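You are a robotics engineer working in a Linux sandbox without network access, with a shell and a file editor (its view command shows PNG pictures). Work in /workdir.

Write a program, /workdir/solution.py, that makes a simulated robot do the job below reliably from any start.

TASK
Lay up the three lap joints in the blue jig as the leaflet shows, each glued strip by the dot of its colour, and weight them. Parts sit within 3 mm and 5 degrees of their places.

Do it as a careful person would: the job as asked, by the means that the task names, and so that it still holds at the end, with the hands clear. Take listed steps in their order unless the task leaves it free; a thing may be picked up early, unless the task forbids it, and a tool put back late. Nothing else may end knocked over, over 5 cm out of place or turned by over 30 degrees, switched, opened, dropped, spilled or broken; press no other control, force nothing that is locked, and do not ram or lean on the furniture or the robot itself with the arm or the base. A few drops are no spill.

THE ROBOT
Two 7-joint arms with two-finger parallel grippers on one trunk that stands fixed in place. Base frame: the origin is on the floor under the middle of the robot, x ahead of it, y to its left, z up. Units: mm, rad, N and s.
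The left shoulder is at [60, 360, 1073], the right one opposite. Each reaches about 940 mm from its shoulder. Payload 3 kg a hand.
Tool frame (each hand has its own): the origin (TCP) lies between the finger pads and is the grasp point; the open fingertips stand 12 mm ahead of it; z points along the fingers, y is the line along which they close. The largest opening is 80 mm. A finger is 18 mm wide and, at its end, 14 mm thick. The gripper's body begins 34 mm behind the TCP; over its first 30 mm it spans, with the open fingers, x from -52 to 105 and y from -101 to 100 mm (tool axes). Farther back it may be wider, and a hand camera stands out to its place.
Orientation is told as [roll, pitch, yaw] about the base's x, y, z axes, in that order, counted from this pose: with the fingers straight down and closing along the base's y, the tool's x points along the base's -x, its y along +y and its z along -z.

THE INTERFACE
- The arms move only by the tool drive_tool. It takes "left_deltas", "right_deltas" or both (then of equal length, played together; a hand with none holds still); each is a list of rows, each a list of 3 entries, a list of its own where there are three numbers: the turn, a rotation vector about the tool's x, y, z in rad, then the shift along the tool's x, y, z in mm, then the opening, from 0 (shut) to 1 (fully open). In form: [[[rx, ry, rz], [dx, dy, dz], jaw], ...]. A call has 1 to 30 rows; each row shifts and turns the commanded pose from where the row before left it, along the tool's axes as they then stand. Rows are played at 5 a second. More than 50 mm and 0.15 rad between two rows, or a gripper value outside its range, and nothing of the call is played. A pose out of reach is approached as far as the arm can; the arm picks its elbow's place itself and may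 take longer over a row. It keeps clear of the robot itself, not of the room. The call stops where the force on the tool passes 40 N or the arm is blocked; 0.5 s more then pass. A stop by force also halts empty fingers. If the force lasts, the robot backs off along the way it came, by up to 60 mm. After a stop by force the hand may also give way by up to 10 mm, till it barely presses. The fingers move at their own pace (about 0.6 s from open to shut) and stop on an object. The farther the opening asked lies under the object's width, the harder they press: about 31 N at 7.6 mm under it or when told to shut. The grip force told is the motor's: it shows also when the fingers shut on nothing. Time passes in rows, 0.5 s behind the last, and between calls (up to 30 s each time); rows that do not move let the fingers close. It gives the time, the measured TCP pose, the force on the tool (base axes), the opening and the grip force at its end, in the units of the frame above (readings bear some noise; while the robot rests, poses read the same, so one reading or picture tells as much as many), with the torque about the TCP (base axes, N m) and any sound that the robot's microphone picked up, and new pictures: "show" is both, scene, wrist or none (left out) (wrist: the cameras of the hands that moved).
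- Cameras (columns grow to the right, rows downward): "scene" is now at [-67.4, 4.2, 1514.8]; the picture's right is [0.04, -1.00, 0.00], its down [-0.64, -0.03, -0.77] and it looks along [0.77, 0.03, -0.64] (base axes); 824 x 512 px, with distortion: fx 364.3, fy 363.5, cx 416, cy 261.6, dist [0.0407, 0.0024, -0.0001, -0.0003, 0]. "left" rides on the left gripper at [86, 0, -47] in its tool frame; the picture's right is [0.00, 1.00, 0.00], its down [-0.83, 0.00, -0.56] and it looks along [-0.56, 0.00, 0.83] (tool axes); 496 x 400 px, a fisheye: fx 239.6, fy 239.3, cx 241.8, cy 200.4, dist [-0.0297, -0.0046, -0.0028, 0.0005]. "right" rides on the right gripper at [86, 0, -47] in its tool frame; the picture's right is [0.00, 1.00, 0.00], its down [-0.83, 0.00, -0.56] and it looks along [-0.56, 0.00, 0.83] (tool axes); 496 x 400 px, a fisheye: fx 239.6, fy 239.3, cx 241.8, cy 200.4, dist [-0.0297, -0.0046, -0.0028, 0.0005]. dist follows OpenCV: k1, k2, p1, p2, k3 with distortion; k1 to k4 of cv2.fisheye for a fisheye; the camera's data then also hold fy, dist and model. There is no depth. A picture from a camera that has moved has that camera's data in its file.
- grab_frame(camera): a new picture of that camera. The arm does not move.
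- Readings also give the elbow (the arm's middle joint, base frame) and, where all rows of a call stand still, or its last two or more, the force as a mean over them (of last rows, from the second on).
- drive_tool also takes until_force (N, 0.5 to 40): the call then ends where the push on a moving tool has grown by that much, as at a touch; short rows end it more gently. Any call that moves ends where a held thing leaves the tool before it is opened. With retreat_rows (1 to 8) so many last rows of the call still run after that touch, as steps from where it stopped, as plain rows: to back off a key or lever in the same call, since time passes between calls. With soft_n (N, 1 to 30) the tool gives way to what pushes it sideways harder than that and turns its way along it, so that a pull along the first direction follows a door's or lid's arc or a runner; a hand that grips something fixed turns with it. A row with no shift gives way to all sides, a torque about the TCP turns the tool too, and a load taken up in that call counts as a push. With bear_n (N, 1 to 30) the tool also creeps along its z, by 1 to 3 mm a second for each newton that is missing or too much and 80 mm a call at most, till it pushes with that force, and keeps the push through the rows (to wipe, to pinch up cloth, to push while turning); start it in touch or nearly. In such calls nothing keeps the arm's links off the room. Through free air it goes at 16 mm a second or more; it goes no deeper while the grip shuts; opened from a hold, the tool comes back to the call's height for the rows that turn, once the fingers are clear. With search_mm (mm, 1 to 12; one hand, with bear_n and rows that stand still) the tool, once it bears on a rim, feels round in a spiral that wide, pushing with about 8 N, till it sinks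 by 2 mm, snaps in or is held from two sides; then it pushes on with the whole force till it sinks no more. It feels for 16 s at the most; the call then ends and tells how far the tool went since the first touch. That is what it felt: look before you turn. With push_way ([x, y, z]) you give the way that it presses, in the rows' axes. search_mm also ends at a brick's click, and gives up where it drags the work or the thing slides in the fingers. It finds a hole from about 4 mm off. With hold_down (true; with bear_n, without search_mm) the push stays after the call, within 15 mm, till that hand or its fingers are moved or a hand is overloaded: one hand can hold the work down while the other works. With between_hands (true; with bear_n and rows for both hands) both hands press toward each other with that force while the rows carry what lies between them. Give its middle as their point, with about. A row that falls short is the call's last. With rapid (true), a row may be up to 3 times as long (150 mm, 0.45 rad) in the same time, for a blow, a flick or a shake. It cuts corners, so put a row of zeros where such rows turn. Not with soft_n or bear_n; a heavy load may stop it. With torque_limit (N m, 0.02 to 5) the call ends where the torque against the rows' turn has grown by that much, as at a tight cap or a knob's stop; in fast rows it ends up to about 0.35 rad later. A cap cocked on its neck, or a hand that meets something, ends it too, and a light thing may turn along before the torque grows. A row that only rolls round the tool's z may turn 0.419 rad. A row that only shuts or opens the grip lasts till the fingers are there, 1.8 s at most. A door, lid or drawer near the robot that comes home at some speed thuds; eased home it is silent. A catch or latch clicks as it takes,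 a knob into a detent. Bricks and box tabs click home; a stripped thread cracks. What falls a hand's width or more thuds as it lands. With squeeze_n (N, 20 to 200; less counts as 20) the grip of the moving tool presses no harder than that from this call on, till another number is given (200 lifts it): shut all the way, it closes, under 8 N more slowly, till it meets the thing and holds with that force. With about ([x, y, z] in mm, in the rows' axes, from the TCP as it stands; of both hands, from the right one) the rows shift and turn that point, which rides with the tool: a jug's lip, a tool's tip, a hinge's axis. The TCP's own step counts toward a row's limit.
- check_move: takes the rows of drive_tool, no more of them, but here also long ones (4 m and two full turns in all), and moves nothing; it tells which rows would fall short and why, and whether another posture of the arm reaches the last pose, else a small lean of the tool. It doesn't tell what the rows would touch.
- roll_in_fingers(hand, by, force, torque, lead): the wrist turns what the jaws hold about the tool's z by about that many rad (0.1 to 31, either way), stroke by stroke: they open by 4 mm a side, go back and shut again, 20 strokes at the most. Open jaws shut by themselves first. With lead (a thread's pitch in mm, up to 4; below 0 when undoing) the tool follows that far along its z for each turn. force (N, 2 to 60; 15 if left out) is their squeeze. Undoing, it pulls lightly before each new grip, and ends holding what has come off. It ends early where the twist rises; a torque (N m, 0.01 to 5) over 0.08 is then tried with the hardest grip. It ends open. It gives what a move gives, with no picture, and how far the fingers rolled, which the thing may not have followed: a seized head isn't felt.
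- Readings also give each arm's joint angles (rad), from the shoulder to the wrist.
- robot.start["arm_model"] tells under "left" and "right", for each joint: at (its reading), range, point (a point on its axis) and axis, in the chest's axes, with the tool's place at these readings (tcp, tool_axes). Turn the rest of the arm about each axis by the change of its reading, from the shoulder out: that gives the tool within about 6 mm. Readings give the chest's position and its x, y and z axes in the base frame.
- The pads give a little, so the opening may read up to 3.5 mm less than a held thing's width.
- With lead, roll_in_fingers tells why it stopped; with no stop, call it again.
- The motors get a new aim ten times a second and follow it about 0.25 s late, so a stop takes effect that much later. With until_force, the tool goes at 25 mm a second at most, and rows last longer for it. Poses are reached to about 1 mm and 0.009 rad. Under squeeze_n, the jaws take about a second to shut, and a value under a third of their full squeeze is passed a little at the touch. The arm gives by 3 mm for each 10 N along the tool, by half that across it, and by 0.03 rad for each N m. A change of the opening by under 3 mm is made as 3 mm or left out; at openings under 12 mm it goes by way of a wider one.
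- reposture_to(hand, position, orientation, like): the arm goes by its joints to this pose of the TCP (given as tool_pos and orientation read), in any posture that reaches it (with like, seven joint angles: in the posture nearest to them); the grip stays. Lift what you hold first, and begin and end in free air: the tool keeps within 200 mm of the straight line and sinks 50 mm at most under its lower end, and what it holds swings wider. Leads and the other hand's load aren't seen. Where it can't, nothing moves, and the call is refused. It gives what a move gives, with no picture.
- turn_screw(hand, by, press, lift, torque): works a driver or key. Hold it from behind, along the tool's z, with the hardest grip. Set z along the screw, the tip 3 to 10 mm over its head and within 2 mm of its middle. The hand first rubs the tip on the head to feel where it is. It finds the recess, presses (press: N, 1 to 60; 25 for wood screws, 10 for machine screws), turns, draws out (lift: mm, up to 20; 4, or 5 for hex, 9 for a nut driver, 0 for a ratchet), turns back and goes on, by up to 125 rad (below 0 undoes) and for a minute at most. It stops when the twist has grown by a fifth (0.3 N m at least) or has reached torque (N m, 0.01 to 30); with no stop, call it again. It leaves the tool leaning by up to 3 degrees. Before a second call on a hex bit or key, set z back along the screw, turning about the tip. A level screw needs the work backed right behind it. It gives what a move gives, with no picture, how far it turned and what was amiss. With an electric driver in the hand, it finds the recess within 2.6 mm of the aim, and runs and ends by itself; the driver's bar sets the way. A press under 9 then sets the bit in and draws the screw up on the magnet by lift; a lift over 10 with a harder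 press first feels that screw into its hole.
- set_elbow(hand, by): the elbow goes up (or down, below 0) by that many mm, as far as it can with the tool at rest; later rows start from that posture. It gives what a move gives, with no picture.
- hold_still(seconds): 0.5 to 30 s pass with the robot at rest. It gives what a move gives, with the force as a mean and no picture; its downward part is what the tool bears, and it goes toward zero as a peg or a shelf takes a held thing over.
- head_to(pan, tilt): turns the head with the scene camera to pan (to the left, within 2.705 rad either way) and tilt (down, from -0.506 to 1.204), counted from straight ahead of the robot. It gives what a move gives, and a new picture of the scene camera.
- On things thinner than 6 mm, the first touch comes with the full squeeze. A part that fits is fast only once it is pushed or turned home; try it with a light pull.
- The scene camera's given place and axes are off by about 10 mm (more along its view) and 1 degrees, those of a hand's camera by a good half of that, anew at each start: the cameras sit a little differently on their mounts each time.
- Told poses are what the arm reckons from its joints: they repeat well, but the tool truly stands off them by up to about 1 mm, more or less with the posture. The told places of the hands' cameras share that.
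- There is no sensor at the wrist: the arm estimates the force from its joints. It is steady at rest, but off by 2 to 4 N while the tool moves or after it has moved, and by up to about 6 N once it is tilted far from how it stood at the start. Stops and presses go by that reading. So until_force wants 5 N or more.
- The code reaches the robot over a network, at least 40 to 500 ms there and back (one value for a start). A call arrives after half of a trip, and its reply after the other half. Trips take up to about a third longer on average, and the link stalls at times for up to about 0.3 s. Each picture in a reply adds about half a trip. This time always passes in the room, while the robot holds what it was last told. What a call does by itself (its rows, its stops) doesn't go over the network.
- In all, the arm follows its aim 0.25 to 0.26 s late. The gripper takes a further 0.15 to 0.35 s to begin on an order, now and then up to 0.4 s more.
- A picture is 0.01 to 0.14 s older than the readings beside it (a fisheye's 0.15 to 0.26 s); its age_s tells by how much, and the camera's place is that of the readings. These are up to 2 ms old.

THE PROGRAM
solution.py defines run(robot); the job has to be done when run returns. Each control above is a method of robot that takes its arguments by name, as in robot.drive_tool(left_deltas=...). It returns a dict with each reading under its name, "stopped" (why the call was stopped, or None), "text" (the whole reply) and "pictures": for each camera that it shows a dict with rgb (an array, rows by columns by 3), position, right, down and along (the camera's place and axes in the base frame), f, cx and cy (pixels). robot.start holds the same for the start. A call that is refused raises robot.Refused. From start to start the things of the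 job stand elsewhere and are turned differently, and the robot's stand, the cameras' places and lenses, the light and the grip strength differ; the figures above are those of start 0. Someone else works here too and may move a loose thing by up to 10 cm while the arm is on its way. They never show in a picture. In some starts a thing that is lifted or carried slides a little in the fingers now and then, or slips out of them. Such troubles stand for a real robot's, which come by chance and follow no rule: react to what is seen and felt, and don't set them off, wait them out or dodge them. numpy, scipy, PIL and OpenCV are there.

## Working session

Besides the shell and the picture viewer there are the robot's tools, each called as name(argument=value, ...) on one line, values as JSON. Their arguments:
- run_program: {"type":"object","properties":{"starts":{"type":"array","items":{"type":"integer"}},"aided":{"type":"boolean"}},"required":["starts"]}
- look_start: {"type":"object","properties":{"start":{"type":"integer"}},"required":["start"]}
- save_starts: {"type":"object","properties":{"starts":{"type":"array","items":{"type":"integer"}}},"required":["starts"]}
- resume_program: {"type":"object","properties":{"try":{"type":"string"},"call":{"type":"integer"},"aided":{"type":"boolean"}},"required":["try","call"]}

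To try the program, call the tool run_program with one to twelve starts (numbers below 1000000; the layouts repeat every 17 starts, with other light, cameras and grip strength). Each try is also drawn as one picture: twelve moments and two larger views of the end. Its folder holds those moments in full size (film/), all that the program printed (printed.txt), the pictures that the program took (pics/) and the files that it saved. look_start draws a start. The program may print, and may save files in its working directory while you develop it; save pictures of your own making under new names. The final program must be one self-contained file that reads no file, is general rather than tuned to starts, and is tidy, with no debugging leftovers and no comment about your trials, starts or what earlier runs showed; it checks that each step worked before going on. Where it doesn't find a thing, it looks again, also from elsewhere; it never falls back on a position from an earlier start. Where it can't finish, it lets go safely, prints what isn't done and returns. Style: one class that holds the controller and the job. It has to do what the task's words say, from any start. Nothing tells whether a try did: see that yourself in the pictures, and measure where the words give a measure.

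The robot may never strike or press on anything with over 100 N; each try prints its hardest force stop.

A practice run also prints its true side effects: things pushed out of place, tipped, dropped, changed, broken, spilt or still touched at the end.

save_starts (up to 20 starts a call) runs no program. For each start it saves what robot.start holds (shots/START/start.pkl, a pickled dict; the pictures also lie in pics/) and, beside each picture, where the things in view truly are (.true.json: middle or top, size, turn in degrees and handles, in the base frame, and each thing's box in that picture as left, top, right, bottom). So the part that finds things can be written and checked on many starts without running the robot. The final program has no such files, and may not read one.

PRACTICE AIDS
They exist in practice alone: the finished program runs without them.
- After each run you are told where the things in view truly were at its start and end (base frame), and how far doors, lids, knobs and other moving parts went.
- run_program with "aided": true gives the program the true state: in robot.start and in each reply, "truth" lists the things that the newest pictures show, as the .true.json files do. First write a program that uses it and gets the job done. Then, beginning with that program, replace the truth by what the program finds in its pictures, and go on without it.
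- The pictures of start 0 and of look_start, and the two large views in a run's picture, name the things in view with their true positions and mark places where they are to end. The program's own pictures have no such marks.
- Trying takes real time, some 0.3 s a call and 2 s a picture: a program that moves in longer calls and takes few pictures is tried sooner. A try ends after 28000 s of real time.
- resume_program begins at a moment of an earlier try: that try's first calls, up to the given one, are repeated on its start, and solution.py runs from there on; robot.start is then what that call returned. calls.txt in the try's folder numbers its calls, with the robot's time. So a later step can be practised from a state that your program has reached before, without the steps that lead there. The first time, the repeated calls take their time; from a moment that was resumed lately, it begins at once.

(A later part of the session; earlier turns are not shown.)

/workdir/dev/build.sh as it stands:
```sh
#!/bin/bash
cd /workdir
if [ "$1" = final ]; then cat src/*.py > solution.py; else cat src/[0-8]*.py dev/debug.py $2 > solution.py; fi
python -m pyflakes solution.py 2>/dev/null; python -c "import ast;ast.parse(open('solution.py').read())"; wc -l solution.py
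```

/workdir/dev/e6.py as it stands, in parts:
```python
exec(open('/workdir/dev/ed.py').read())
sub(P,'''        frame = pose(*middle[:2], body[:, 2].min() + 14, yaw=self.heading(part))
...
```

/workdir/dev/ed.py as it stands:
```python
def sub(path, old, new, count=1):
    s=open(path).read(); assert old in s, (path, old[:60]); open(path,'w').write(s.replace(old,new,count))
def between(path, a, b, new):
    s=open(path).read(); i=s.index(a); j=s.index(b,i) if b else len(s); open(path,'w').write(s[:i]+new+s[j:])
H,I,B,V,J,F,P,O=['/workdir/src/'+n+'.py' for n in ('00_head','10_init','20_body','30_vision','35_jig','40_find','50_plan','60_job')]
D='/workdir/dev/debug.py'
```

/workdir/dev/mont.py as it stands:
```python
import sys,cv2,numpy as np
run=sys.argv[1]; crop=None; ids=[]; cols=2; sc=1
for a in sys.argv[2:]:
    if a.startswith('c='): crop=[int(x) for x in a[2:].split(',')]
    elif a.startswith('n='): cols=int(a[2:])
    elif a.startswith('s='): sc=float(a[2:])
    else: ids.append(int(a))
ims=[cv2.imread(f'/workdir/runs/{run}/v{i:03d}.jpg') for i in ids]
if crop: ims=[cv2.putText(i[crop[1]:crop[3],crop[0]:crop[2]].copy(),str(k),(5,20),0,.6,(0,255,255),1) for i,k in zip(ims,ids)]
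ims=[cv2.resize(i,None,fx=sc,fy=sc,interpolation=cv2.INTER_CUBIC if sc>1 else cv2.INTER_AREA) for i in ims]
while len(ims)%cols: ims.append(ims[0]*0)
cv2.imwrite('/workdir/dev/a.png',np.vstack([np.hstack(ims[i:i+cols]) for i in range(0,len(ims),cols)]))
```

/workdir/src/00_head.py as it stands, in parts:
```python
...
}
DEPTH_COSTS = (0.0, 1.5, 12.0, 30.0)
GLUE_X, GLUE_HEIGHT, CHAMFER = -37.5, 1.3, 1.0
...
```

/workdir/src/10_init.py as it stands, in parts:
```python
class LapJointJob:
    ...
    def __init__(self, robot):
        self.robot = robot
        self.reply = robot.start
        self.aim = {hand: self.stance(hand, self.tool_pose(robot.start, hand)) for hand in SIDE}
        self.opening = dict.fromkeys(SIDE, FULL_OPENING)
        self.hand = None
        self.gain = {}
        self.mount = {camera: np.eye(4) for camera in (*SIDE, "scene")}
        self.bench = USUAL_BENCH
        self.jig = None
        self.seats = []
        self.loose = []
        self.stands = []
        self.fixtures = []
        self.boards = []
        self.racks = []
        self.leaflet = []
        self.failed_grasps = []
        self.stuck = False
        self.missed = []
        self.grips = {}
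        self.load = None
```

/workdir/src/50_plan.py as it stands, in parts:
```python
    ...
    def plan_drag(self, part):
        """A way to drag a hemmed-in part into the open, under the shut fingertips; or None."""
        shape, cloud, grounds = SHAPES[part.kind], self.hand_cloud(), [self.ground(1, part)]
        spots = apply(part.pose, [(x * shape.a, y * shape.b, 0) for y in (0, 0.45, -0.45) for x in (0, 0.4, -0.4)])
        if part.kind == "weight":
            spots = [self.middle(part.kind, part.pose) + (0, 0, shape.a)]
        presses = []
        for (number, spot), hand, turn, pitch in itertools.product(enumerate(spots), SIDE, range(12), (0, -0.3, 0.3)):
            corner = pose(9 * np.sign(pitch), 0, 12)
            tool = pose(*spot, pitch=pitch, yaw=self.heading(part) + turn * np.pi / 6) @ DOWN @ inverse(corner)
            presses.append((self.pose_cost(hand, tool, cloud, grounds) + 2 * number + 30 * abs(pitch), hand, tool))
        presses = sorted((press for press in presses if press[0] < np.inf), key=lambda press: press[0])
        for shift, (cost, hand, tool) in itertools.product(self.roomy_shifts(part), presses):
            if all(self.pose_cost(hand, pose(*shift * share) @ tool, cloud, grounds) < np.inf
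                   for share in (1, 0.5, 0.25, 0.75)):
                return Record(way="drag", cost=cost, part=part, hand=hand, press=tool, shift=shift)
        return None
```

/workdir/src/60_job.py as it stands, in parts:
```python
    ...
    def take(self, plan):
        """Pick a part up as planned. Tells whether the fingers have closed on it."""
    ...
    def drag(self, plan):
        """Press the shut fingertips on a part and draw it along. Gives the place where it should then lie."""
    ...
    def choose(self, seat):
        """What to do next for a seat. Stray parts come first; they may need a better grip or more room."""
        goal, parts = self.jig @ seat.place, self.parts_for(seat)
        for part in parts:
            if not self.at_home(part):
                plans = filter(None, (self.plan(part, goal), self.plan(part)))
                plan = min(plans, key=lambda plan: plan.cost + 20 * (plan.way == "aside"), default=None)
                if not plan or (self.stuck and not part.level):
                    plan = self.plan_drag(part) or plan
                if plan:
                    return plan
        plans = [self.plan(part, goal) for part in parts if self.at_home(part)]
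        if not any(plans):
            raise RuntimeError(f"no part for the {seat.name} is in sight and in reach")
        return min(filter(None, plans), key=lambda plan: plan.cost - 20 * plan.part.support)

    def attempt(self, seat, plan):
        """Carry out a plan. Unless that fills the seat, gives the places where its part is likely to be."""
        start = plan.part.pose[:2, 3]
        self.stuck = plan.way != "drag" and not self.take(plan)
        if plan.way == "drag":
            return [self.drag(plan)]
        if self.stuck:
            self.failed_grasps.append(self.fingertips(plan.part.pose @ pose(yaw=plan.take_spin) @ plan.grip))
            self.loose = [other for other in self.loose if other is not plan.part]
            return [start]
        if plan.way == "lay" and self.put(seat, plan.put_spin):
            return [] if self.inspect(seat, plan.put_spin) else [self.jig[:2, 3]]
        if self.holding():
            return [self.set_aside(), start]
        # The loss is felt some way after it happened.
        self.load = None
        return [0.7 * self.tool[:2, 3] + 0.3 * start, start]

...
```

```bash
cd /workdir && python - <<'EOF'
exec(open('/workdir/dev/ed.py').read())
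sub(O,'''                if not plan or (self.stuck and not part.level):
                    plan = self.plan_drag(part) or plan
''','''                if not plan or (plan.cost > DRAG_COST and not part.level and part.kind != "weight"):
                    # A part that leans is better dragged flat than gripped awkwardly.
                    plan = min(filter(None, (plan, self.plan_drag(part))), key=lambda plan: plan.cost, default=None)
''')
sub(O,'''        self.stuck = plan.way != "drag" and not self.take(plan)
        if plan.way == "drag":
            return [self.drag(plan)]
        if self.stuck:
''','''        if plan.way == "drag":
            return [self.drag(plan)]
        if not self.take(plan):
''')
sub(I,'''        self.stuck = False
''','')
sub(P,'Record(way="drag", cost=cost,','Record(way="drag", cost=cost + DRAG_COST,')
sub(H,'DEPTH_COSTS = (0.0, 1.5, 12.0, 30.0)','DEPTH_COSTS, ASIDE_COST, DRAG_COST = (0.0, 1.5, 12.0, 30.0), 20.0, 40.0')
sub(O,'plan.cost + 20 * (plan.way == "aside")','plan.cost + ASIDE_COST * (plan.way == "aside")')
EOF
sed -i 's/^CHANCE = .*/CHANCE = dict(glued=.5, disc=.5, plain=.5, guide=.6, weight=.6)/; s/^SEED = .*/SEED = 4/; s/^FAR = .*/FAR = 0.9/; s/^SKIP = .*/SKIP = ()/; s/^SCANS = .*/SCANS = 9/' dev/drop.py && dev/build.sh dev dev/drop.py
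```

```text
1648 solution.py
```

run_program(starts=[2,14,15,16], aided=true)

```text
start 2: the program ran to its end; ended at 730 s after 370 calls; force stops 0; side effects: none; picture: runs/026_start2/film.png
truly, at the start (base frame, mm): bonding jig middle [704.0, -164.0, 864.0], turned -172.0 degrees; glued aluminium strip middle [763.0, 86.0, 847.0], turned -92.0 degrees; spacer disc middle [699.0, -373.0, 847.0], turned -83.0 degrees; plain aluminium strip middle [766.0, 206.0, 847.0], turned -92.0 degrees; plunger weight middle [765.0, -364.0, 873.0], turned -83.0 degrees; glued copper strip middle [651.0, 209.0, 847.0], turned -92.0 degrees; spacer disc middle [706.0, -427.0, 847.0], turned -83.0 degrees; plain copper strip middle [705.0, 88.0, 847.0], turned -92.0 degrees; plunger weight middle [772.0, -419.0, 873.0], turned -83.0 degrees; glued laminate strip middle [709.0, 207.0, 847.0], turned -92.0 degrees; spacer disc middle [713.0, -482.0, 847.0], turned -83.0 degrees; plain laminate strip middle [647.0, 89.0, 847.0], turned -92.0 degrees; plunger weight middle [779.0, -474.0, 873.0], turned -83.0 degrees; guide bar middle [647.0, -435.0, 851.0], turned -83.0 degrees; parts board middle [702.0, -428.0, 853.0], turned -83.0 degrees
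truly, at the end (base frame, mm): bonding jig middle [704.0, -164.0, 864.0], turned -173.0 degrees; glued aluminium strip middle [741.0, -109.0, 855.0], turned -173.0 degrees; plain aluminium strip middle [654.0, -120.0, 858.0], turned -172.0 degrees; plunger weight middle [711.0, -212.0, 892.0], turned -76.0 degrees; glued copper strip middle [747.0, -158.0, 855.0], turned -173.0 degrees; plain copper strip middle [660.0, -169.0, 858.0], turned -173.0 degrees; plunger weight middle [704.0, -162.0, 892.0], turned -69.0 degrees; glued laminate strip middle [754.0, -208.0, 855.0], turned -173.0 degrees; spacer disc middle [629.0, -224.0, 855.0], turned -118.0 degrees; plain laminate strip middle [667.0, -220.0, 858.0], turned -172.0 degrees; plunger weight middle [697.0, -113.0, 892.0], turned -2.0 degrees; guide bar middle [704.0, -163.0, 885.0], turned 98.0 degrees; parts board middle [700.0, -425.0, 853.0], turned -83.0 degrees; small dumbbell middle [675.0, -749.0, 875.0], turned -90.0 degrees
truly, parts that move: second island drawer slides from 0 (shut) to 360 (open) mm: 0 at the start, 0 to 0 on the way, 0 at the end
The three lap joints are laid up and weighted.

start 14: the program ran to its end; ended at 966 s after 412 calls; force stops 0; side effects: none; picture: runs/026_start14/film.png
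truly, at the start (base frame, mm): bonding jig middle [710.0, -50.0, 864.0], turned -90.0 degrees; glued aluminium strip middle [741.0, 151.0, 847.0], turned -92.0 degrees; spacer disc middle [721.0, -267.0, 847.0], turned -87.0 degrees; plain aluminium strip middle [746.0, 271.0, 847.0], turned -92.0 degrees; plunger weight middle [787.0, -263.0, 873.0], turned -87.0 degrees; glued copper strip middle [630.0, 276.0, 847.0], turned -92.0 degrees; spacer disc middle [724.0, -322.0, 847.0], turned -87.0 degrees; plain copper strip middle [683.0, 154.0, 847.0], turned -92.0 degrees; plunger weight middle [790.0, -318.0, 873.0], turned -87.0 degrees; glued laminate strip middle [688.0, 273.0, 847.0], turned -92.0 degrees; spacer disc middle [728.0, -377.0, 847.0], turned -87.0 degrees; plain laminate strip middle [625.0, 156.0, 847.0], turned -92.0 degrees; plunger weight middle [793.0, -373.0, 873.0], turned -87.0 degrees; guide bar middle [664.0, -325.0, 851.0], turned -87.0 degrees; parts board middle [680.0, 214.0, 838.0], turned -92.0 degrees; parts board middle [720.0, -322.0, 853.0], turned -87.0 degrees
truly, at the end (base frame, mm): bonding jig middle [710.0, -50.0, 864.0], turned -90.0 degrees; glued aluminium strip middle [661.0, -6.0, 855.0], turned -90.0 degrees; plain aluminium strip middle [660.0, -93.0, 858.0], turned -90.0 degrees; plunger weight middle [709.0, -51.0, 892.0], turned -99.0 degrees; glued copper strip middle [711.0, -6.0, 855.0], turned -90.0 degrees; plain copper strip middle [710.0, -94.0, 858.0], turned -90.0 degrees; plunger weight middle [659.0, -50.0, 892.0], turned -93.0 degrees; glued laminate strip middle [760.0, -6.0, 855.0], turned -90.0 degrees; spacer disc middle [760.0, -132.0, 855.0], turned -45.0 degrees; plain laminate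 strip middle [760.0, -94.0, 858.0], turned -90.0 degrees; plunger weight middle [760.0, -51.0, 892.0], turned -63.0 degrees; guide bar middle [709.0, -50.0, 885.0], turned -180.0 degrees; small dumbbell middle [675.0, -649.0, 875.0], turned -90.0 degrees; small dumbbell middle [675.0, -703.0, 875.0], turned -90.0 degrees; ageing tube middle [754.0, -649.0, 888.0], turned -90.0 degrees; small dumbbell middle [675.0, -757.0, 875.0], turned -90.0 degrees
truly, parts that move: second island drawer slides from 0 (shut) to 360 (open) mm: 0 at the start, 0 to 0 on the way, 0 at the end
The three lap joints are laid up and weighted.

start 15: the program ran to its end; ended at 1720 s after 616 calls; force stops 0; side effects: none; picture: runs/026_start15/film.png
truly, at the start (base frame, mm): bonding jig middle [710.0, -100.0, 864.0], turned -90.0 degrees; glued aluminium strip middle [746.0, 105.0, 847.0], turned -94.0 degrees; spacer disc middle [708.0, -344.0, 847.0], turned -72.0 degrees; plain aluminium strip middle [753.0, 225.0, 847.0], turned -94.0 degrees; plunger weight middle [771.0, -324.0, 873.0], turned -72.0 degrees; glued copper strip middle [638.0, 232.0, 847.0], turned -94.0 degrees; spacer disc middle [724.0, -397.0, 847.0], turned -72.0 degrees; plain copper strip middle [688.0, 109.0, 847.0], turned -94.0 degrees; plunger weight middle [787.0, -377.0, 873.0], turned -72.0 degrees; glued laminate strip middle [695.0, 228.0, 847.0], turned -94.0 degrees; spacer disc middle [741.0, -449.0, 847.0], turned -72.0 degrees; plain laminate strip middle [630.0, 112.0, 847.0], turned -94.0 degrees; plunger weight middle [804.0, -429.0, 873.0], turned -72.0 degrees; guide bar middle [667.0, -415.0, 851.0], turned -72.0 degrees; parts board middle [686.0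, 169.0, 838.0], turned -94.0 degrees; parts board middle [720.0, -398.0, 853.0], turned -72.0 degrees
truly, at the end (base frame, mm): bonding jig middle [708.0, -117.0, 864.0], turned -91.0 degrees; glued aluminium strip middle [680.0, -55.0, 857.0], turned -92.0 degrees; plain aluminium strip middle [653.0, -128.0, 860.0], turned -55.0 degrees; plunger weight middle [825.0, -279.0, 845.0], turned 95.0 degrees; glued copper strip middle [709.0, -73.0, 855.0], turned -90.0 degrees; plain copper strip middle [708.0, -161.0, 858.0], turned -91.0 degrees; plunger weight middle [757.0, -118.0, 892.0], turned -65.0 degrees; glued laminate strip middle [759.0, -73.0, 855.0], turned -91.0 degrees; spacer disc middle [741.0, -436.0, 850.0], turned 44.0 degrees; plain laminate strip middle [758.0, -161.0, 858.0], turned -90.0 degrees; plunger weight middle [804.0, -429.0, 873.0], turned -72.0 degrees; guide bar middle [708.0, -117.0, 885.0], turned -1.0 degrees; small dumbbell middle [675.0, -699.0, 875.0], turned -90.0 degrees; parts board middle [721.0, -398.0, 853.0], turned -72.0 degrees; small dumbbell middle [675.0, -753.0, 875.0], turned -90.0 degrees
truly, parts that move: second island drawer slides from 0 (shut) to 360 (open) mm: 0 at the start, 0 to 0 on the way, 0 at the end
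The three lap joints are laid up and weighted.

start 16: the program ran to its end; ended at 1360 s after 584 calls; force stops 0; side effects: none; picture: runs/026_start16/film.png
truly, at the start (base frame, mm): bonding jig middle [760.0, 0.0, 864.0], turned -90.0 degrees; glued aluminium strip middle [796.0, 226.0, 847.0], turned -87.0 degrees; spacer disc middle [765.0, -215.0, 847.0], turned -87.0 degrees; plain aluminium strip middle [788.0, 346.0, 847.0], turned -87.0 degrees; plunger weight middle [831.0, -211.0, 873.0], turned -87.0 degrees; glued copper strip middle [673.0, 339.0, 847.0], turned -87.0 degrees; spacer disc middle [768.0, -270.0, 847.0], turned -87.0 degrees; plain copper strip middle [738.0, 223.0, 847.0], turned -87.0 degrees; plunger weight middle [834.0, -266.0, 873.0], turned -87.0 degrees; glued laminate strip middle [731.0, 342.0, 847.0], turned -87.0 degrees; spacer disc middle [772.0, -324.0, 847.0], turned -87.0 degrees; plain laminate strip middle [680.0, 219.0, 847.0], turned -87.0 degrees; plunger weight middle [837.0, -320.0, 873.0], turned -87.0 degrees; guide bar middle [708.0, -273.0, 851.0], turned -87.0 degrees; parts board middle [728.0, 282.0, 838.0], turned -87.0 degrees; parts board middle [764.0, -270.0, 853.0], turned -87.0 degrees
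truly, at the end (base frame, mm): bonding jig middle [760.0, 0.0, 864.0], turned -90.0 degrees; glued aluminium strip middle [710.0, 44.0, 855.0], turned -91.0 degrees; plain aluminium strip middle [710.0, -43.0, 858.0], turned -90.0 degrees; plunger weight middle [760.0, -1.0, 892.0], turned -109.0 degrees; glued copper strip middle [760.0, 44.0, 855.0], turned -91.0 degrees; plain copper strip middle [760.0, -44.0, 858.0], turned -90.0 degrees; plunger weight middle [709.0, -1.0, 892.0], turned -98.0 degrees; glued laminate strip middle [810.0, 44.0, 855.0], turned -90.0 degrees; plain laminate strip middle [810.0, -44.0, 858.0], turned -90.0 degrees; plunger weight middle [810.0, 0.0, 892.0], turned -112.0 degrees; guide bar middle [760.0, 0.0, 885.0], turned -180.0 degrees; small dumbbell middle [725.0, -599.0, 875.0], turned -90.0 degrees; small dumbbell middle [725.0, -653.0, 875.0], turned -90.0 degrees
truly, parts that move: second island drawer slides from 0 (shut) to 360 (open) mm: 0 at the start, 0 to 0 on the way, 0 at the end
The three lap joints are laid up and weighted.
```

```bash
cd /workdir && python dev/drops.py 026 -a | cut -c1-700; grep -l unwound runs/02[56]*/log.txt
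```

```text
## 026_start2
   disc silver: drop SCAN v51 <disc jig(34,237) z839 t0 seen 0.98> take(c67 o-2 z12.4 r0 p25) lies 0.7
   plain silver: drop SCAN v77 <plain silver jig(-34,-189) z840 t10 seen 1.00> take(c23 o13 z9.3 r0 p5) lies 0.8
   weight silver: drop SCAN v111 <weight jig(64,255) z853 t90 seen 0.84> take(c41 o-8 z-12.2 r0 p-60) sunk False 32.1 32.1 sunk False 32.0 32.0 lies 1.9 unwound
## 026_start14
   glued orange: drop SCAN v25 <glued orange jig(-272,-56) z839 t0 seen 0.99> <plain green jig(-205,-79) z848 t48 UNSEEN> take(c36 o2 z10.2 r0 p-0) lies 2.1
   glued silver: drop SCAN v37 <glued silver jig(-136,-3) z849 t11 seen 0.97> <plain green jig(-204,-64) z839 t0 UNSEEN> take(c5 o-1 z5.1 r0 p-5) lies 1.6
   disc silver: drop SCAN v63 <disc jig(186,-13) z839 t0 seen 1.00> take(c33 o0 z9.7 r0 p-0) lies 0.2
   plain green: TAKEFAIL SCAN v73 DRAG [ -2. -30.   0.] left [646.50 152.8 STOP( None) SCAN v76 <plain green jig(-177,-66) z839 t0 seen 0.95> take(c18 o43 z8.9 r0 p20) set aside SCAN v82 take(c16 o16 z7.4 r0 p35) lies 0.7
   guide bar: drop SCAN v109 <bar jig(178,-31) z855 t7 seen 0.88> take(c4 o-25 z4.4 r0 p-0) lies 0.7
## 026_start15
   glued silver: drop SCAN v31 <glued silver jig(-84,-28) z845 t0 UNSEEN> false1 take(c18 o27 z3.9 r-18 p-10) set aside slid v34 SCAN v37 <glued silver jig(-71,-29) z845 t0 seen 0.89> <glued orange jig(-28,-1) z855 t0 UNSEEN> <glued green jig(-28,49) z855 t0 UNSEEN> GAVEUP noplan
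   disc green: drop SCAN v42 <disc jig(328,39) z839 t0 seen 0.98> take(c2 o0 z4.0 r0 p-0) seek jig lies 0.5
   disc orange: drop SCAN v55 <disc jig(150,1) z831 t0 seen 1.00> take(c34 o0 z9.7 r0 p-0) lies 0.4
   disc silver: TAKEFAIL SCAN v66 <disc jig(318,37) z850 t90 UNSEEN> false1 take(c63 o-2 z12.4 r0 p25) TAKEFAIL SCAN v70 take(c44 o0 z10.1 r0 p-15) TAKEFAIL SCAN v74 <disc jig(318,37) z850 t90 UNSEEN> false1 take(c69 o-1 z11.7 r-3 p25) TAKEFAIL SCAN v78 take(c27 o-2 z8.1 r0 p-15) TAKEFAIL SCAN v82 <disc jig(318,37) z850 t90 UNSEEN> false1 take(c69 o-2 z12.1 r0 p20) TAKEFAIL SCAN v86 take(c37 o-2 z8.1 r0 p-15) TAKEFAIL SCAN v90 <disc jig(318,37) z850 t90 UNSEEN> take(c31 o1 z9.1 r0 p30) TAKEFAIL SCAN v94 <disc jig(318,37) z850 t90 UNSEEN> SCAN v97 <disc jig(318,37) z850 t90 UNSEEN> false1 GAVEUP scans
   plain green: drop SCAN v102 <glued silver jig(-89,-29) z845 t0 UNSEEN> <plain green jig(-33,8) z862 t20 seen 1.00> take(c42 o30 z4.5 r18 p-0) set aside SCAN v108 <glued silver jig(-89,-29) z845 t0 UNSEEN> <plain green jig(-233,-81) z847 t0 UNSEEN> take(c3 o2 z4.4 r0 p-0) lies 0.4
   plain orange: drop SCAN v120 <glued silver jig(-88,-29) z845 t0 UNSEEN> <plain orange jig(-69,-25) z856 t11 seen 0.96> take(c10 o20 z8.0 r0 p-10) lies 1.3
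   plain silver: drop SCAN v132 <glued silver jig(-88,-29) z845 t0 UNSEEN> <plain silver jig(-30,-28) z858 t57 UNSEEN> SCAN v135 <glued silver jig(-88,-29) z845 t0 UNSEEN> <plain silver jig(-30,-28) z858 t57 UNSEEN> SCAN v138 <glued silver jig(-88,-29) z845 t0 UNSEEN> <plain silver jig(-30,-28) z858 t57 UNSEEN> SCAN v141 <glued silver jig(-88,-29) z845 t0 UNSEEN> <plain silver jig(-30,-28) z858 t57 UNSEEN> false1 take(c10 o31 z7.3 r0 p5) TAKEFAIL SCAN v145 <glued silver jig(-88,-29) z845 t0 UNSEEN> <plain silver jig(-30,-28) z858 t57 UNSEEN> SCAN v148 <glued silver jig(-88,-29) z845 t0 UNSEEN> <plain silver jig(-30,-28) z858 t57 UNSEEN> SCAN v151 <plain silver jig(-30,-28) z858 t57 UNSEEN> t
   guide bar: drop SCAN v177 <glued silver jig(-62,-30) z857 t13 UNSEEN> <plain silver jig(11,-56) z860 t26 UNSEEN> <bar jig(177,-26) z850 t16 UNSEEN> SCAN v180 take(c2 o0 z4.4 r0 p-0) lies 0.4
   weight green: drop set aside SCAN v193 <weight jig(160,119) z845 t90 UNSEEN> SCAN v196 take(c72 o-10 z-18.1 r180 p-85) TAKEFAIL SCAN v201 <weight jig(160,119) z845 t90 UNSEEN> SCAN v204 <weight jig(160,119) z845 t90 UNSEEN> SCAN v207 <weight jig(160,119) z845 t90 UNSEEN> false1 take(c0 o0 z-14.0 r0 p-0) lies 0.9
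   weight orange: GAVEUP noplan
   weight silver: GAVEUP noplan
## 026_start16
   glued green: drop SCAN v17 <glued green jig(-315,-22) z849 t1 seen 0.99> take(c4 o-26 z4.4 r0 p-0) set aside SCAN v23 take(c11 o19 z7.3 r3 p-10) lies 1.4
   glued orange: drop SCAN v35 <glued orange jig(-318,-80) z847 t9 seen 1.00> <plain green jig(-221,-82) z852 t12 UNSEEN> take(c17 o14 z8.6 r0 p-0) lies 1.8
   glued silver: drop SCAN v47 <glued silver jig(-94,-27) z845 t0 seen 0.95> false1 take(c10 o42 z4.4 r0 p-0) lies 1.3
   disc green: drop SCAN v60 <disc jig(193,32) z839 t0 seen 0.96> false1 take(c51 o-2 z11.1 r0 p10) lies 0.6
   disc silver: drop SCAN v77 <disc jig(187,-17) z839 t0 seen 0.94> false1 take(c33 o0 z9.7 r0 p-0) lies 0.7
   plain green: drop SCAN v89 <plain green jig(-196,-53) z839 t180 seen 0.94> take(c23 o47 z8.9 r0 p20) set aside SCAN v95 take(c16 o20 z7.9 r-3 p-15) lies 1.1
   plain orange: drop SCAN v107 <plain orange jig(-62,-19) z858 t27 seen 0.97> DRAG [-3. 84.  0.] left [739.27 61.77 87 STOP( None) SCAN v110 <plain orange jig(-60,-22) z853 t21 seen 0.89> DRAG [-16.  89.   0.] left [745.40 40.61 STOP( None) SCAN v113 <plain orange jig(-61,-23) z856 t13 seen 0.95> take(c28 o24 z8.5 r0 p-15) lies 1.7
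   plain silver: drop SCAN v127 <glued silver jig(-44,-52) z861 t48 UNSEEN> <plain silver jig(-247,11) z839 t0 seen 1.00> take(c41 o-26 z10.2 r0 p-0) set aside SCAN v133 <glued silver jig(-44,-52) z861 t48 UNSEEN> take(c8 o14 z4.4 r0 p-0) sunk False 6.8 8.4 lies 1.2
   weight green: drop SCAN v155 <weight jig(292,76) z909 t0 seen 0.95> take(c6 o-1 z-12.1 r0 p-15) slid v158 lies 1.2
   weight orange: drop SCAN v168 <weight jig(67,22) z877 t0 seen 0.92> take(c1 o-0 z-13.3 r0 p-5) lies 0.5
{'disc': '6/7', 'strip': '12/14', 'weight': '4/6', 'bar': '2/2'}
runs/026_start2/log.txt
```

```bash
cd /workdir && wc -l solution.py && cat dev/t22.py && awk '/== LAY glued silver/,/== LAY disc of the green/' runs/026_start15/log.txt | cut -c1-165 | sed -n 10,62p
```

```text
1648 solution.py
from scans import *
from multiprocessing import Pool
cv2.setNumThreads(1)
def work(s):
    name,k,spot,lay=s; j,views,truth=load(name,k); seat=[x for x in j.seats if x.name==lay][0]
    j.loose=[p for p in j.loose if j.at_home(p)]; j.survey(views,spot,seat)
    pickle.dump(j.loose,open(f'/tmp/loose_{name}_{k}.pkl','wb'))
def get(name,k):
    s=[s for s in scans(name[:3]) if s[0]==name and s[1]==k][0]
    if not os.path.exists(f'/tmp/loose_{name}_{k}.pkl'): work(s)
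    j,views,truth=load(name,k); j.loose=pickle.load(open(f'/tmp/loose_{name}_{k}.pkl','rb'))
    return j,views,truth,[x for x in j.seats if x.name==s[3]][0]
def show(j,views,p,extra=()):
    c=p.pose[:3,3]; G=j.ground(0,p); i,k=np.rint(c[:2]-MAP_CORNER).astype(int)
    g=G[k-100:k+100,i-100:i+100]; im=cv2.applyColorMap(np.clip((g-j.bench)*5,0,255).astype(np.uint8),cv2.COLORMAP_VIRIDIS)[...,::-1]
    im=cv2.resize(im,None,fx=2,fy=2,interpolation=cv2.INTER_NEAREST)
    top,_,_=j.from_above(views[0],c[:2],c[2],200,0.5); top=np.clip(top,0,255).astype(np.uint8)
    for pts,col in [(apply(p.pose,j.body(p.kind)),(255,0,0))]+list(extra):
        for q in pts: cv2.circle(im,tuple(np.rint((q[:2]-c[:2]+100)*2).astype(int)),1,col,-1)
    return [im,top]
if __name__=='__main__':
    ims=[]
    for a in sys.argv[1:]:
        name,k=a.split(':'); j,views,truth,seat=get(name,int(k))
        for p in j.parts_for(seat):
            if j.at_home(p): continue
            t0=time.time(); pl=[j.plan(p,j.jig@seat.place),j.plan(p)]; print(a,[q and (round(q.cost),q.hand,N(q.grip@DOWN)) for q in pl],'%.0fs'%(time.time()-t0))
            if not any(pl):
                t0=time.time(); d=j.plan_drag(p); print('   ',d and (d.shift.round(),d.hand,N(d.press@DOWN)),'%.0fs'%(time.time()-t0))
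                ims+=show(j,views,p,[(apply(pose(*d.shift)@p.pose,j.body(p.kind)),(255,255,255))] if d else [])
    if ims: save(ims,cols=4)
  taken
   t155.4 l [745.40 118.50 873.90 | 0.1 -0.0 -93.5] miss [ 0.4 -0.7  0.4  2.   0.   1.8] F [1.2, -1.7, -0.2] w 24.0 sp 81 q [ 0.26  0.78  0.11  1.43 -0.09  0.94 -1.2
   t160.4 l [660.30 -43.10 894.00 | 0.1 -0.0 -90.1] miss [0. 0. 0. 0. 0. 0.] F [0.9, -0.5, 0.1] w 0.0 sp 84 q [ 0.5   0.74  0.12  1.45 -0.09  0.96 -0.93] NOT THERE D
   t161.2 l [660.50 -43.40 928.10 | -0.2 -0.1 -90.1] miss [ 0.2 -0.3 -0.6 -6.  -2.   0. ] F [1.0, -0.6, -0.6] w 0.0 sp 80 q [ 0.5   0.69  0.12  1.43 -0.09  1.03 -0.9
   t165.3 l [665.50 1.60 1000.40 | -0.1 6.1 0.0] miss [ 0.1  0.5  0.6 -2.   6.   0. ] F [0.5, -1.8, -0.7] w 80.0 sp 69 q [ 0.6   0.61 -0.11  1.35  0.12  1.27  0.47] 
   t168.2 l [599.70 -25.40 980.60 | -0.2 -16.7 17.4] miss [ 0.2  0.1  0.8 -4.   9.   4. ] F [0.0, -1.4, 0.6] w 80.0 sp 170 q [ 0.9   0.37 -0.26  1.87 -0.21  0.75  1.
   t172.5 l [679.80 9.90 960.30 | -0.2 0.1 -57.2] miss [-0.2  0.4  0.5 -4.   2.   1. ] F [-0.4, -0.9, 0.7] w 80.0 sp 88 q [ 0.5   0.61  0.02  1.47 -0.01  1.06 -0.48]
  detect [685.43   1.1 ] v31 22.4s lacking []
      strip silver True [759.16 -145.74 854.11 | -17.7 -0.1 -90.2] sup 0.87 False
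      TRUE glued aluminium strip [681.0, -16.0, 845.0] yaw -90.0 tilt 0 [844.0, 847.0] in jig [-84. -28.  -9.]
  TAKE rightaside cost 18.3 grip [26.91 -1.27 3.92 | -18.3 -9.5 -176.9] spins 0 0 part [759.16 -145.74 854.11 | -17.7 -0.1 -90.2]
   t202.5 l [429.30 480.40 1129.30 | -0.5 0.1 0.2] miss [-0.7  0.4 -0.7 -9.   2.   3. ] F [0.9, 0.3, -0.1] w 80.0 sp 319 q [ 0.07 -0.56 -0.33  2.44 -0.17  1.25 -0.15
   t203.3 r [429.70 -480.40 1128.80 | 0.3 0.1 -0.1] miss [-0.3 -0.4 -1.2  5.   2.  -2. ] F [-0.5, -0.4, 1.1] w 80.0 sp 319 q [-0.24 -0.53 -0.06  2.44 -0.03  1.23 -0.
   t207.6 r [758.70 -172.40 928.40 | -0.1 -10.1 90.1] miss [-0.3  0.2 -1.   4.7 -3.5  4.9] F [-0.1, -0.6, -0.1] w 34.2 sp 90 q [ 0.07  0.67  0.2   1.49  0.06  0.95 -
    v32 fit strip [756.33 -147.43 855.34 | -16.3 0.4 -90.3] d [-0.29 -0.06 0.31 | 1.4 0.5 0.1] sup 0.65 [1.  0.5 0.8 0.6 0.4]
   t211.0 r [756.20 -173.50 881.40 | -1.6 -10.6 89.7] miss [ 0.2  0.1 -1.   3.9 -3.8 -2.1] F [-1.2, 0.2, 2.1] w 34.2 sp 101 q [ 0.07  0.72  0.2   1.55  0.06  0.82 -1
    v33 fit strip [756.12 -147.62 855.74 | -14.3 0.1 -90.2] d [0.19 -0.31 0.32 | 2.0 -0.3 0.0] sup 0.64 [1.  0.5 0.6 0.8 0.4]
   t212.9 r [755.50 -174.30 871.20 | -3.8 -10.1 91.0] miss [-0.5  0.3 -0.2  0.8 -3.5  2.4] F [-1.9, 0.1, 2.0] w 34.2 sp 108 q [ 0.07  0.72  0.19  1.58  0.05  0.75 -1
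   t214.8 r [755.50 -174.30 859.70 | -3.8 -10.1 90.5] miss [-0.5  0.3 -0.7  0.8 -3.5  2.2] F [-0.6, 0.6, 1.8] w 34.2 sp 108 q [ 0.08  0.74  0.19  1.58  0.05  0.73 -1
   t215.9 r [757.50 -175.00 860.60 | -3.7 -10.1 90.2] miss [ 1.5 -0.4  0.2  2.8 -3.5 -2.8] F [4.3, 0.3, 0.4] w 16.0 sp 106 q [ 0.08  0.74  0.19  1.58  0.05  0.73 -1.
  taken
   !!set aside
   t217.9 r [755.50 -173.80 895.50 | -3.6 -9.9 90.3] miss [-0.5  0.8 -1.   3.8 -0.5 -0.8] F [-2.8, 0.3, -13.1] w 16.0 sp 108 q [ 0.07  0.68  0.19  1.58  0.04  0.79 -
   t218.8 r [756.70 -174.40 895.30 | -3.4 -10.1 90.4] miss [-0.8  0.6 -1.2  5.  -1.   4. ] F [-3.2, 1.1, -12.0] w 16.0 sp 106 q [ 0.07  0.68  0.2   1.57  0.05  0.8  
      truth glued laminate strip [758.0, -57.0, 873.0] -91.0 9 [864.0, 882.0]
    v34 fit strip [756.71 -146.85 890.97 | -14.6 0.1 -90.4] d [-0.19 -0.33 0.19 | -0.1 0.1 -0.1] sup 0.46 [0.1 0.8 0.4 0.6]
    v34 fit strip [756.71 -146.85 890.97 | -14.6 0.1 -90.4] d [-0.19 -0.33 0.19 | -0.1 0.1 -0.1] sup 0.46 [0.1 0.8 0.4 0.6]
    v34 fit strip [757.05 -134.83 887.20 | -8.6 -18.7 -90.9] d [0.05 -0.04 -0.46 | 5.9 -0.5 0.3] sup 0.88 [0.9 0.8 1.  0.9]
   !!slid v34 [-12.22 0.91 -3.38 | 6.7 -17.9 -5.5]
   t221.4 r [757.00 -174.20 912.10 | -3.5 -10.1 90.2] miss [-0.5  0.8 -0.9  3.   0.   0. ] F [-1.5, 1.1, -12.7] w 16.0 sp 105 q [ 0.07  0.66  0.2   1.57  0.05  0.82 
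   t222.8 r [757.80 -187.40 917.00 | 2.1 -28.8 87.4] miss [ 0.4  0.4  1.  -8.2 -0.2 -8.2] F [0.1, 0.0, -10.8] w 16.0 sp 102 q [-0.15  0.71  0.37  1.54  0.34  0.9  -1
   t224.5 r [757.60 -188.90 901.20 | 2.2 -28.5 87.7] miss [0. 0. 0. 0. 0. 0.] F [0.9, -1.6, -10.1] w 16.0 sp 102 q [-0.15  0.73  0.37  1.54  0.33  0.88 -1.62] NOT TH
   t226.0 r [757.20 -187.90 899.60 | 2.3 -28.2 87.8] miss [0. 0. 0. 0. 0. 0.] F [-0.3, -0.7, -9.0] w 16.0 sp 102 q [-0.14  0.73  0.37  1.54  0.33  0.88 -1.62] NOT TH
   t227.1 r [756.90 -186.70 899.70 | 2.8 -28.5 88.0] miss [-0.3  1.2  0.1  9.  -5.   3. ] F [-0.8, 0.1, 2.6] w 34.0 sp 100 q [-0.14  0.74  0.37  1.53  0.33  0.9  -1.
   t228.9 r [757.00 -188.20 938.90 | 2.9 -28.6 88.0] miss [-0.2 -0.3 -0.7 11.  -7.   3. ] F [-0.7, -0.7, 0.9] w 34.0 sp 98 q [-0.16  0.68  0.38  1.52  0.33  0.96 -1.
   t229.8 r [756.90 -188.10 938.70 | 2.9 -28.7 88.0] miss [-0.3 -0.2 -0.9 11.  -9.   3. ] F [-1.0, -0.9, 1.1] w 34.0 sp 98 q [-0.16  0.68  0.38  1.52  0.33  0.96 -1.
   t234.7 r [738.50 -188.50 999.50 | 0.5 6.2 0.4] miss [ 1.1 -0.7 -0.3  9.   8.   7. ] F [0.7, -1.2, 0.4] w 80.0 sp 70 q [ 0.3   0.61 -0.08  1.36  0.08  1.28  0.2 ] 
   t237.5 r [671.30 -215.80 979.40 | 0.9 -16.9 17.5] miss [-0.1 -1.4 -0.4 15.   5.   5. ] F [-1.5, 0.7, -0.1] w 80.0 sp 229 q [ 0.26  0.23 -0.03  2.12  0.09  0.5  -0
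   t240.8 r [752.30 -197.40 959.30 | 0.9 -0.4 57.8] miss [ 0.3 -1.2 -0.5 15.  -7.   9. ] F [-2.3, 0.8, -0.6] w 80.0 sp 88 q [ 0.18  0.62  0.06  1.47 -0.02  1.06 -0.7
  detect [ 757.37 -187.77] v37 28.5s lacking []
      strip silver True [679.73 -29.00 844.35 | 0.0 0.0 89.3] sup 0.89 True
      TRUE glued aluminium strip [680.0, -29.0, 845.0] yaw -91.0 tilt 0 [844.0, 847.0] in jig [-71. -29.  -9.]
      TRUE glued copper strip [708.0, -73.0, 855.0] yaw -91.0 tilt 0 [854.0, 857.0] in jig [-28.  -1.   1.]
      TRUE glued laminate strip [758.0, -73.0, 855.0] yaw -91.0 tilt 0 [854.0, 857.0] in jig [-28.  49.   1.]
   !!no plan direct 3.8s
   !!no plan aside 3.7s
 GAVE UP no part for the glued silver strip is in sight and in reach
== LAY disc of the green joint
```

```bash
cd /workdir && python dev/mont.py 026_start15 29 30 31 32 33 34 n=3 s=0.5
```

```text
(no output)
```

View /workdir/dev/a.png

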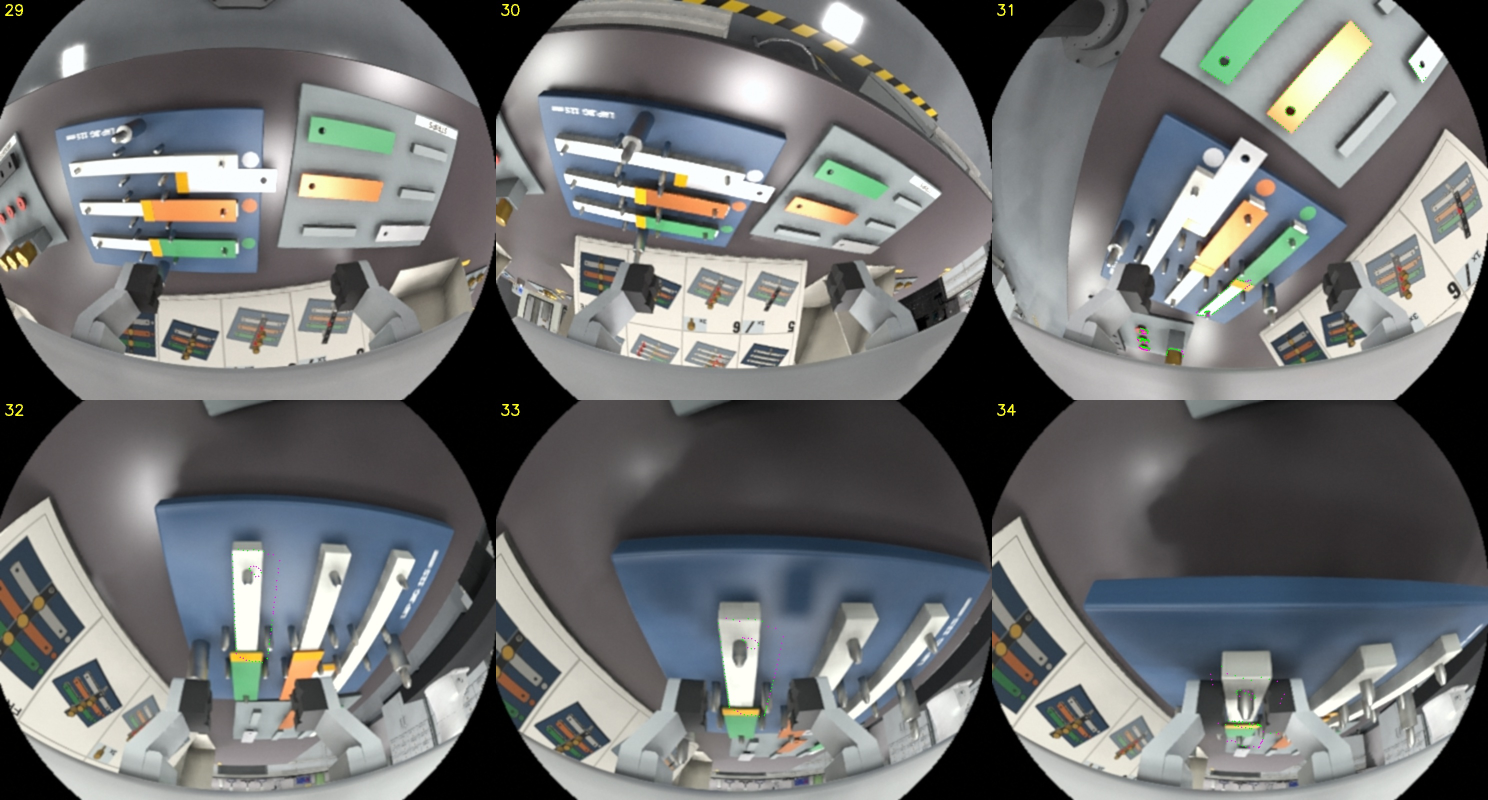

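```bash
cd /workdir; ls; wc -l src/*.py; cat dev/build.sh; cat dev/ed.py
```

```text
dev
pics
runs
shots
solution.py
src
start0
  144 src/00_head.py
   25 src/10_init.py
  146 src/20_body.py
  278 src/30_vision.py
  125 src/35_jig.py
  213 src/40_find.py
  228 src/50_plan.py
  318 src/60_job.py
    4 src/90_run.py
 1481 total
#!/bin/bash
cd /workdir
if [ "$1" = final ]; then cat src/*.py > solution.py; else cat src/[0-8]*.py dev/debug.py $2 > solution.py; fi
python -m pyflakes solution.py 2>/dev/null; python -c "import ast;ast.parse(open('solution.py').read())"; wc -l solution.py
def sub(path, old, new, count=1):
    s=open(path).read(); assert old in s, (path, old[:60]); open(path,'w').write(s.replace(old,new,count))
def between(path, a, b, new):
    s=open(path).read(); i=s.index(a); j=s.index(b,i) if b else len(s); open(path,'w').write(s[:i]+new+s[j:])
H,I,B,V,J,F,P,O=['/workdir/src/'+n+'.py' for n in ('00_head','10_init','20_body','30_vision','35_jig','40_find','50_plan','60_job')]
D='/workdir/dev/debug.py'
```

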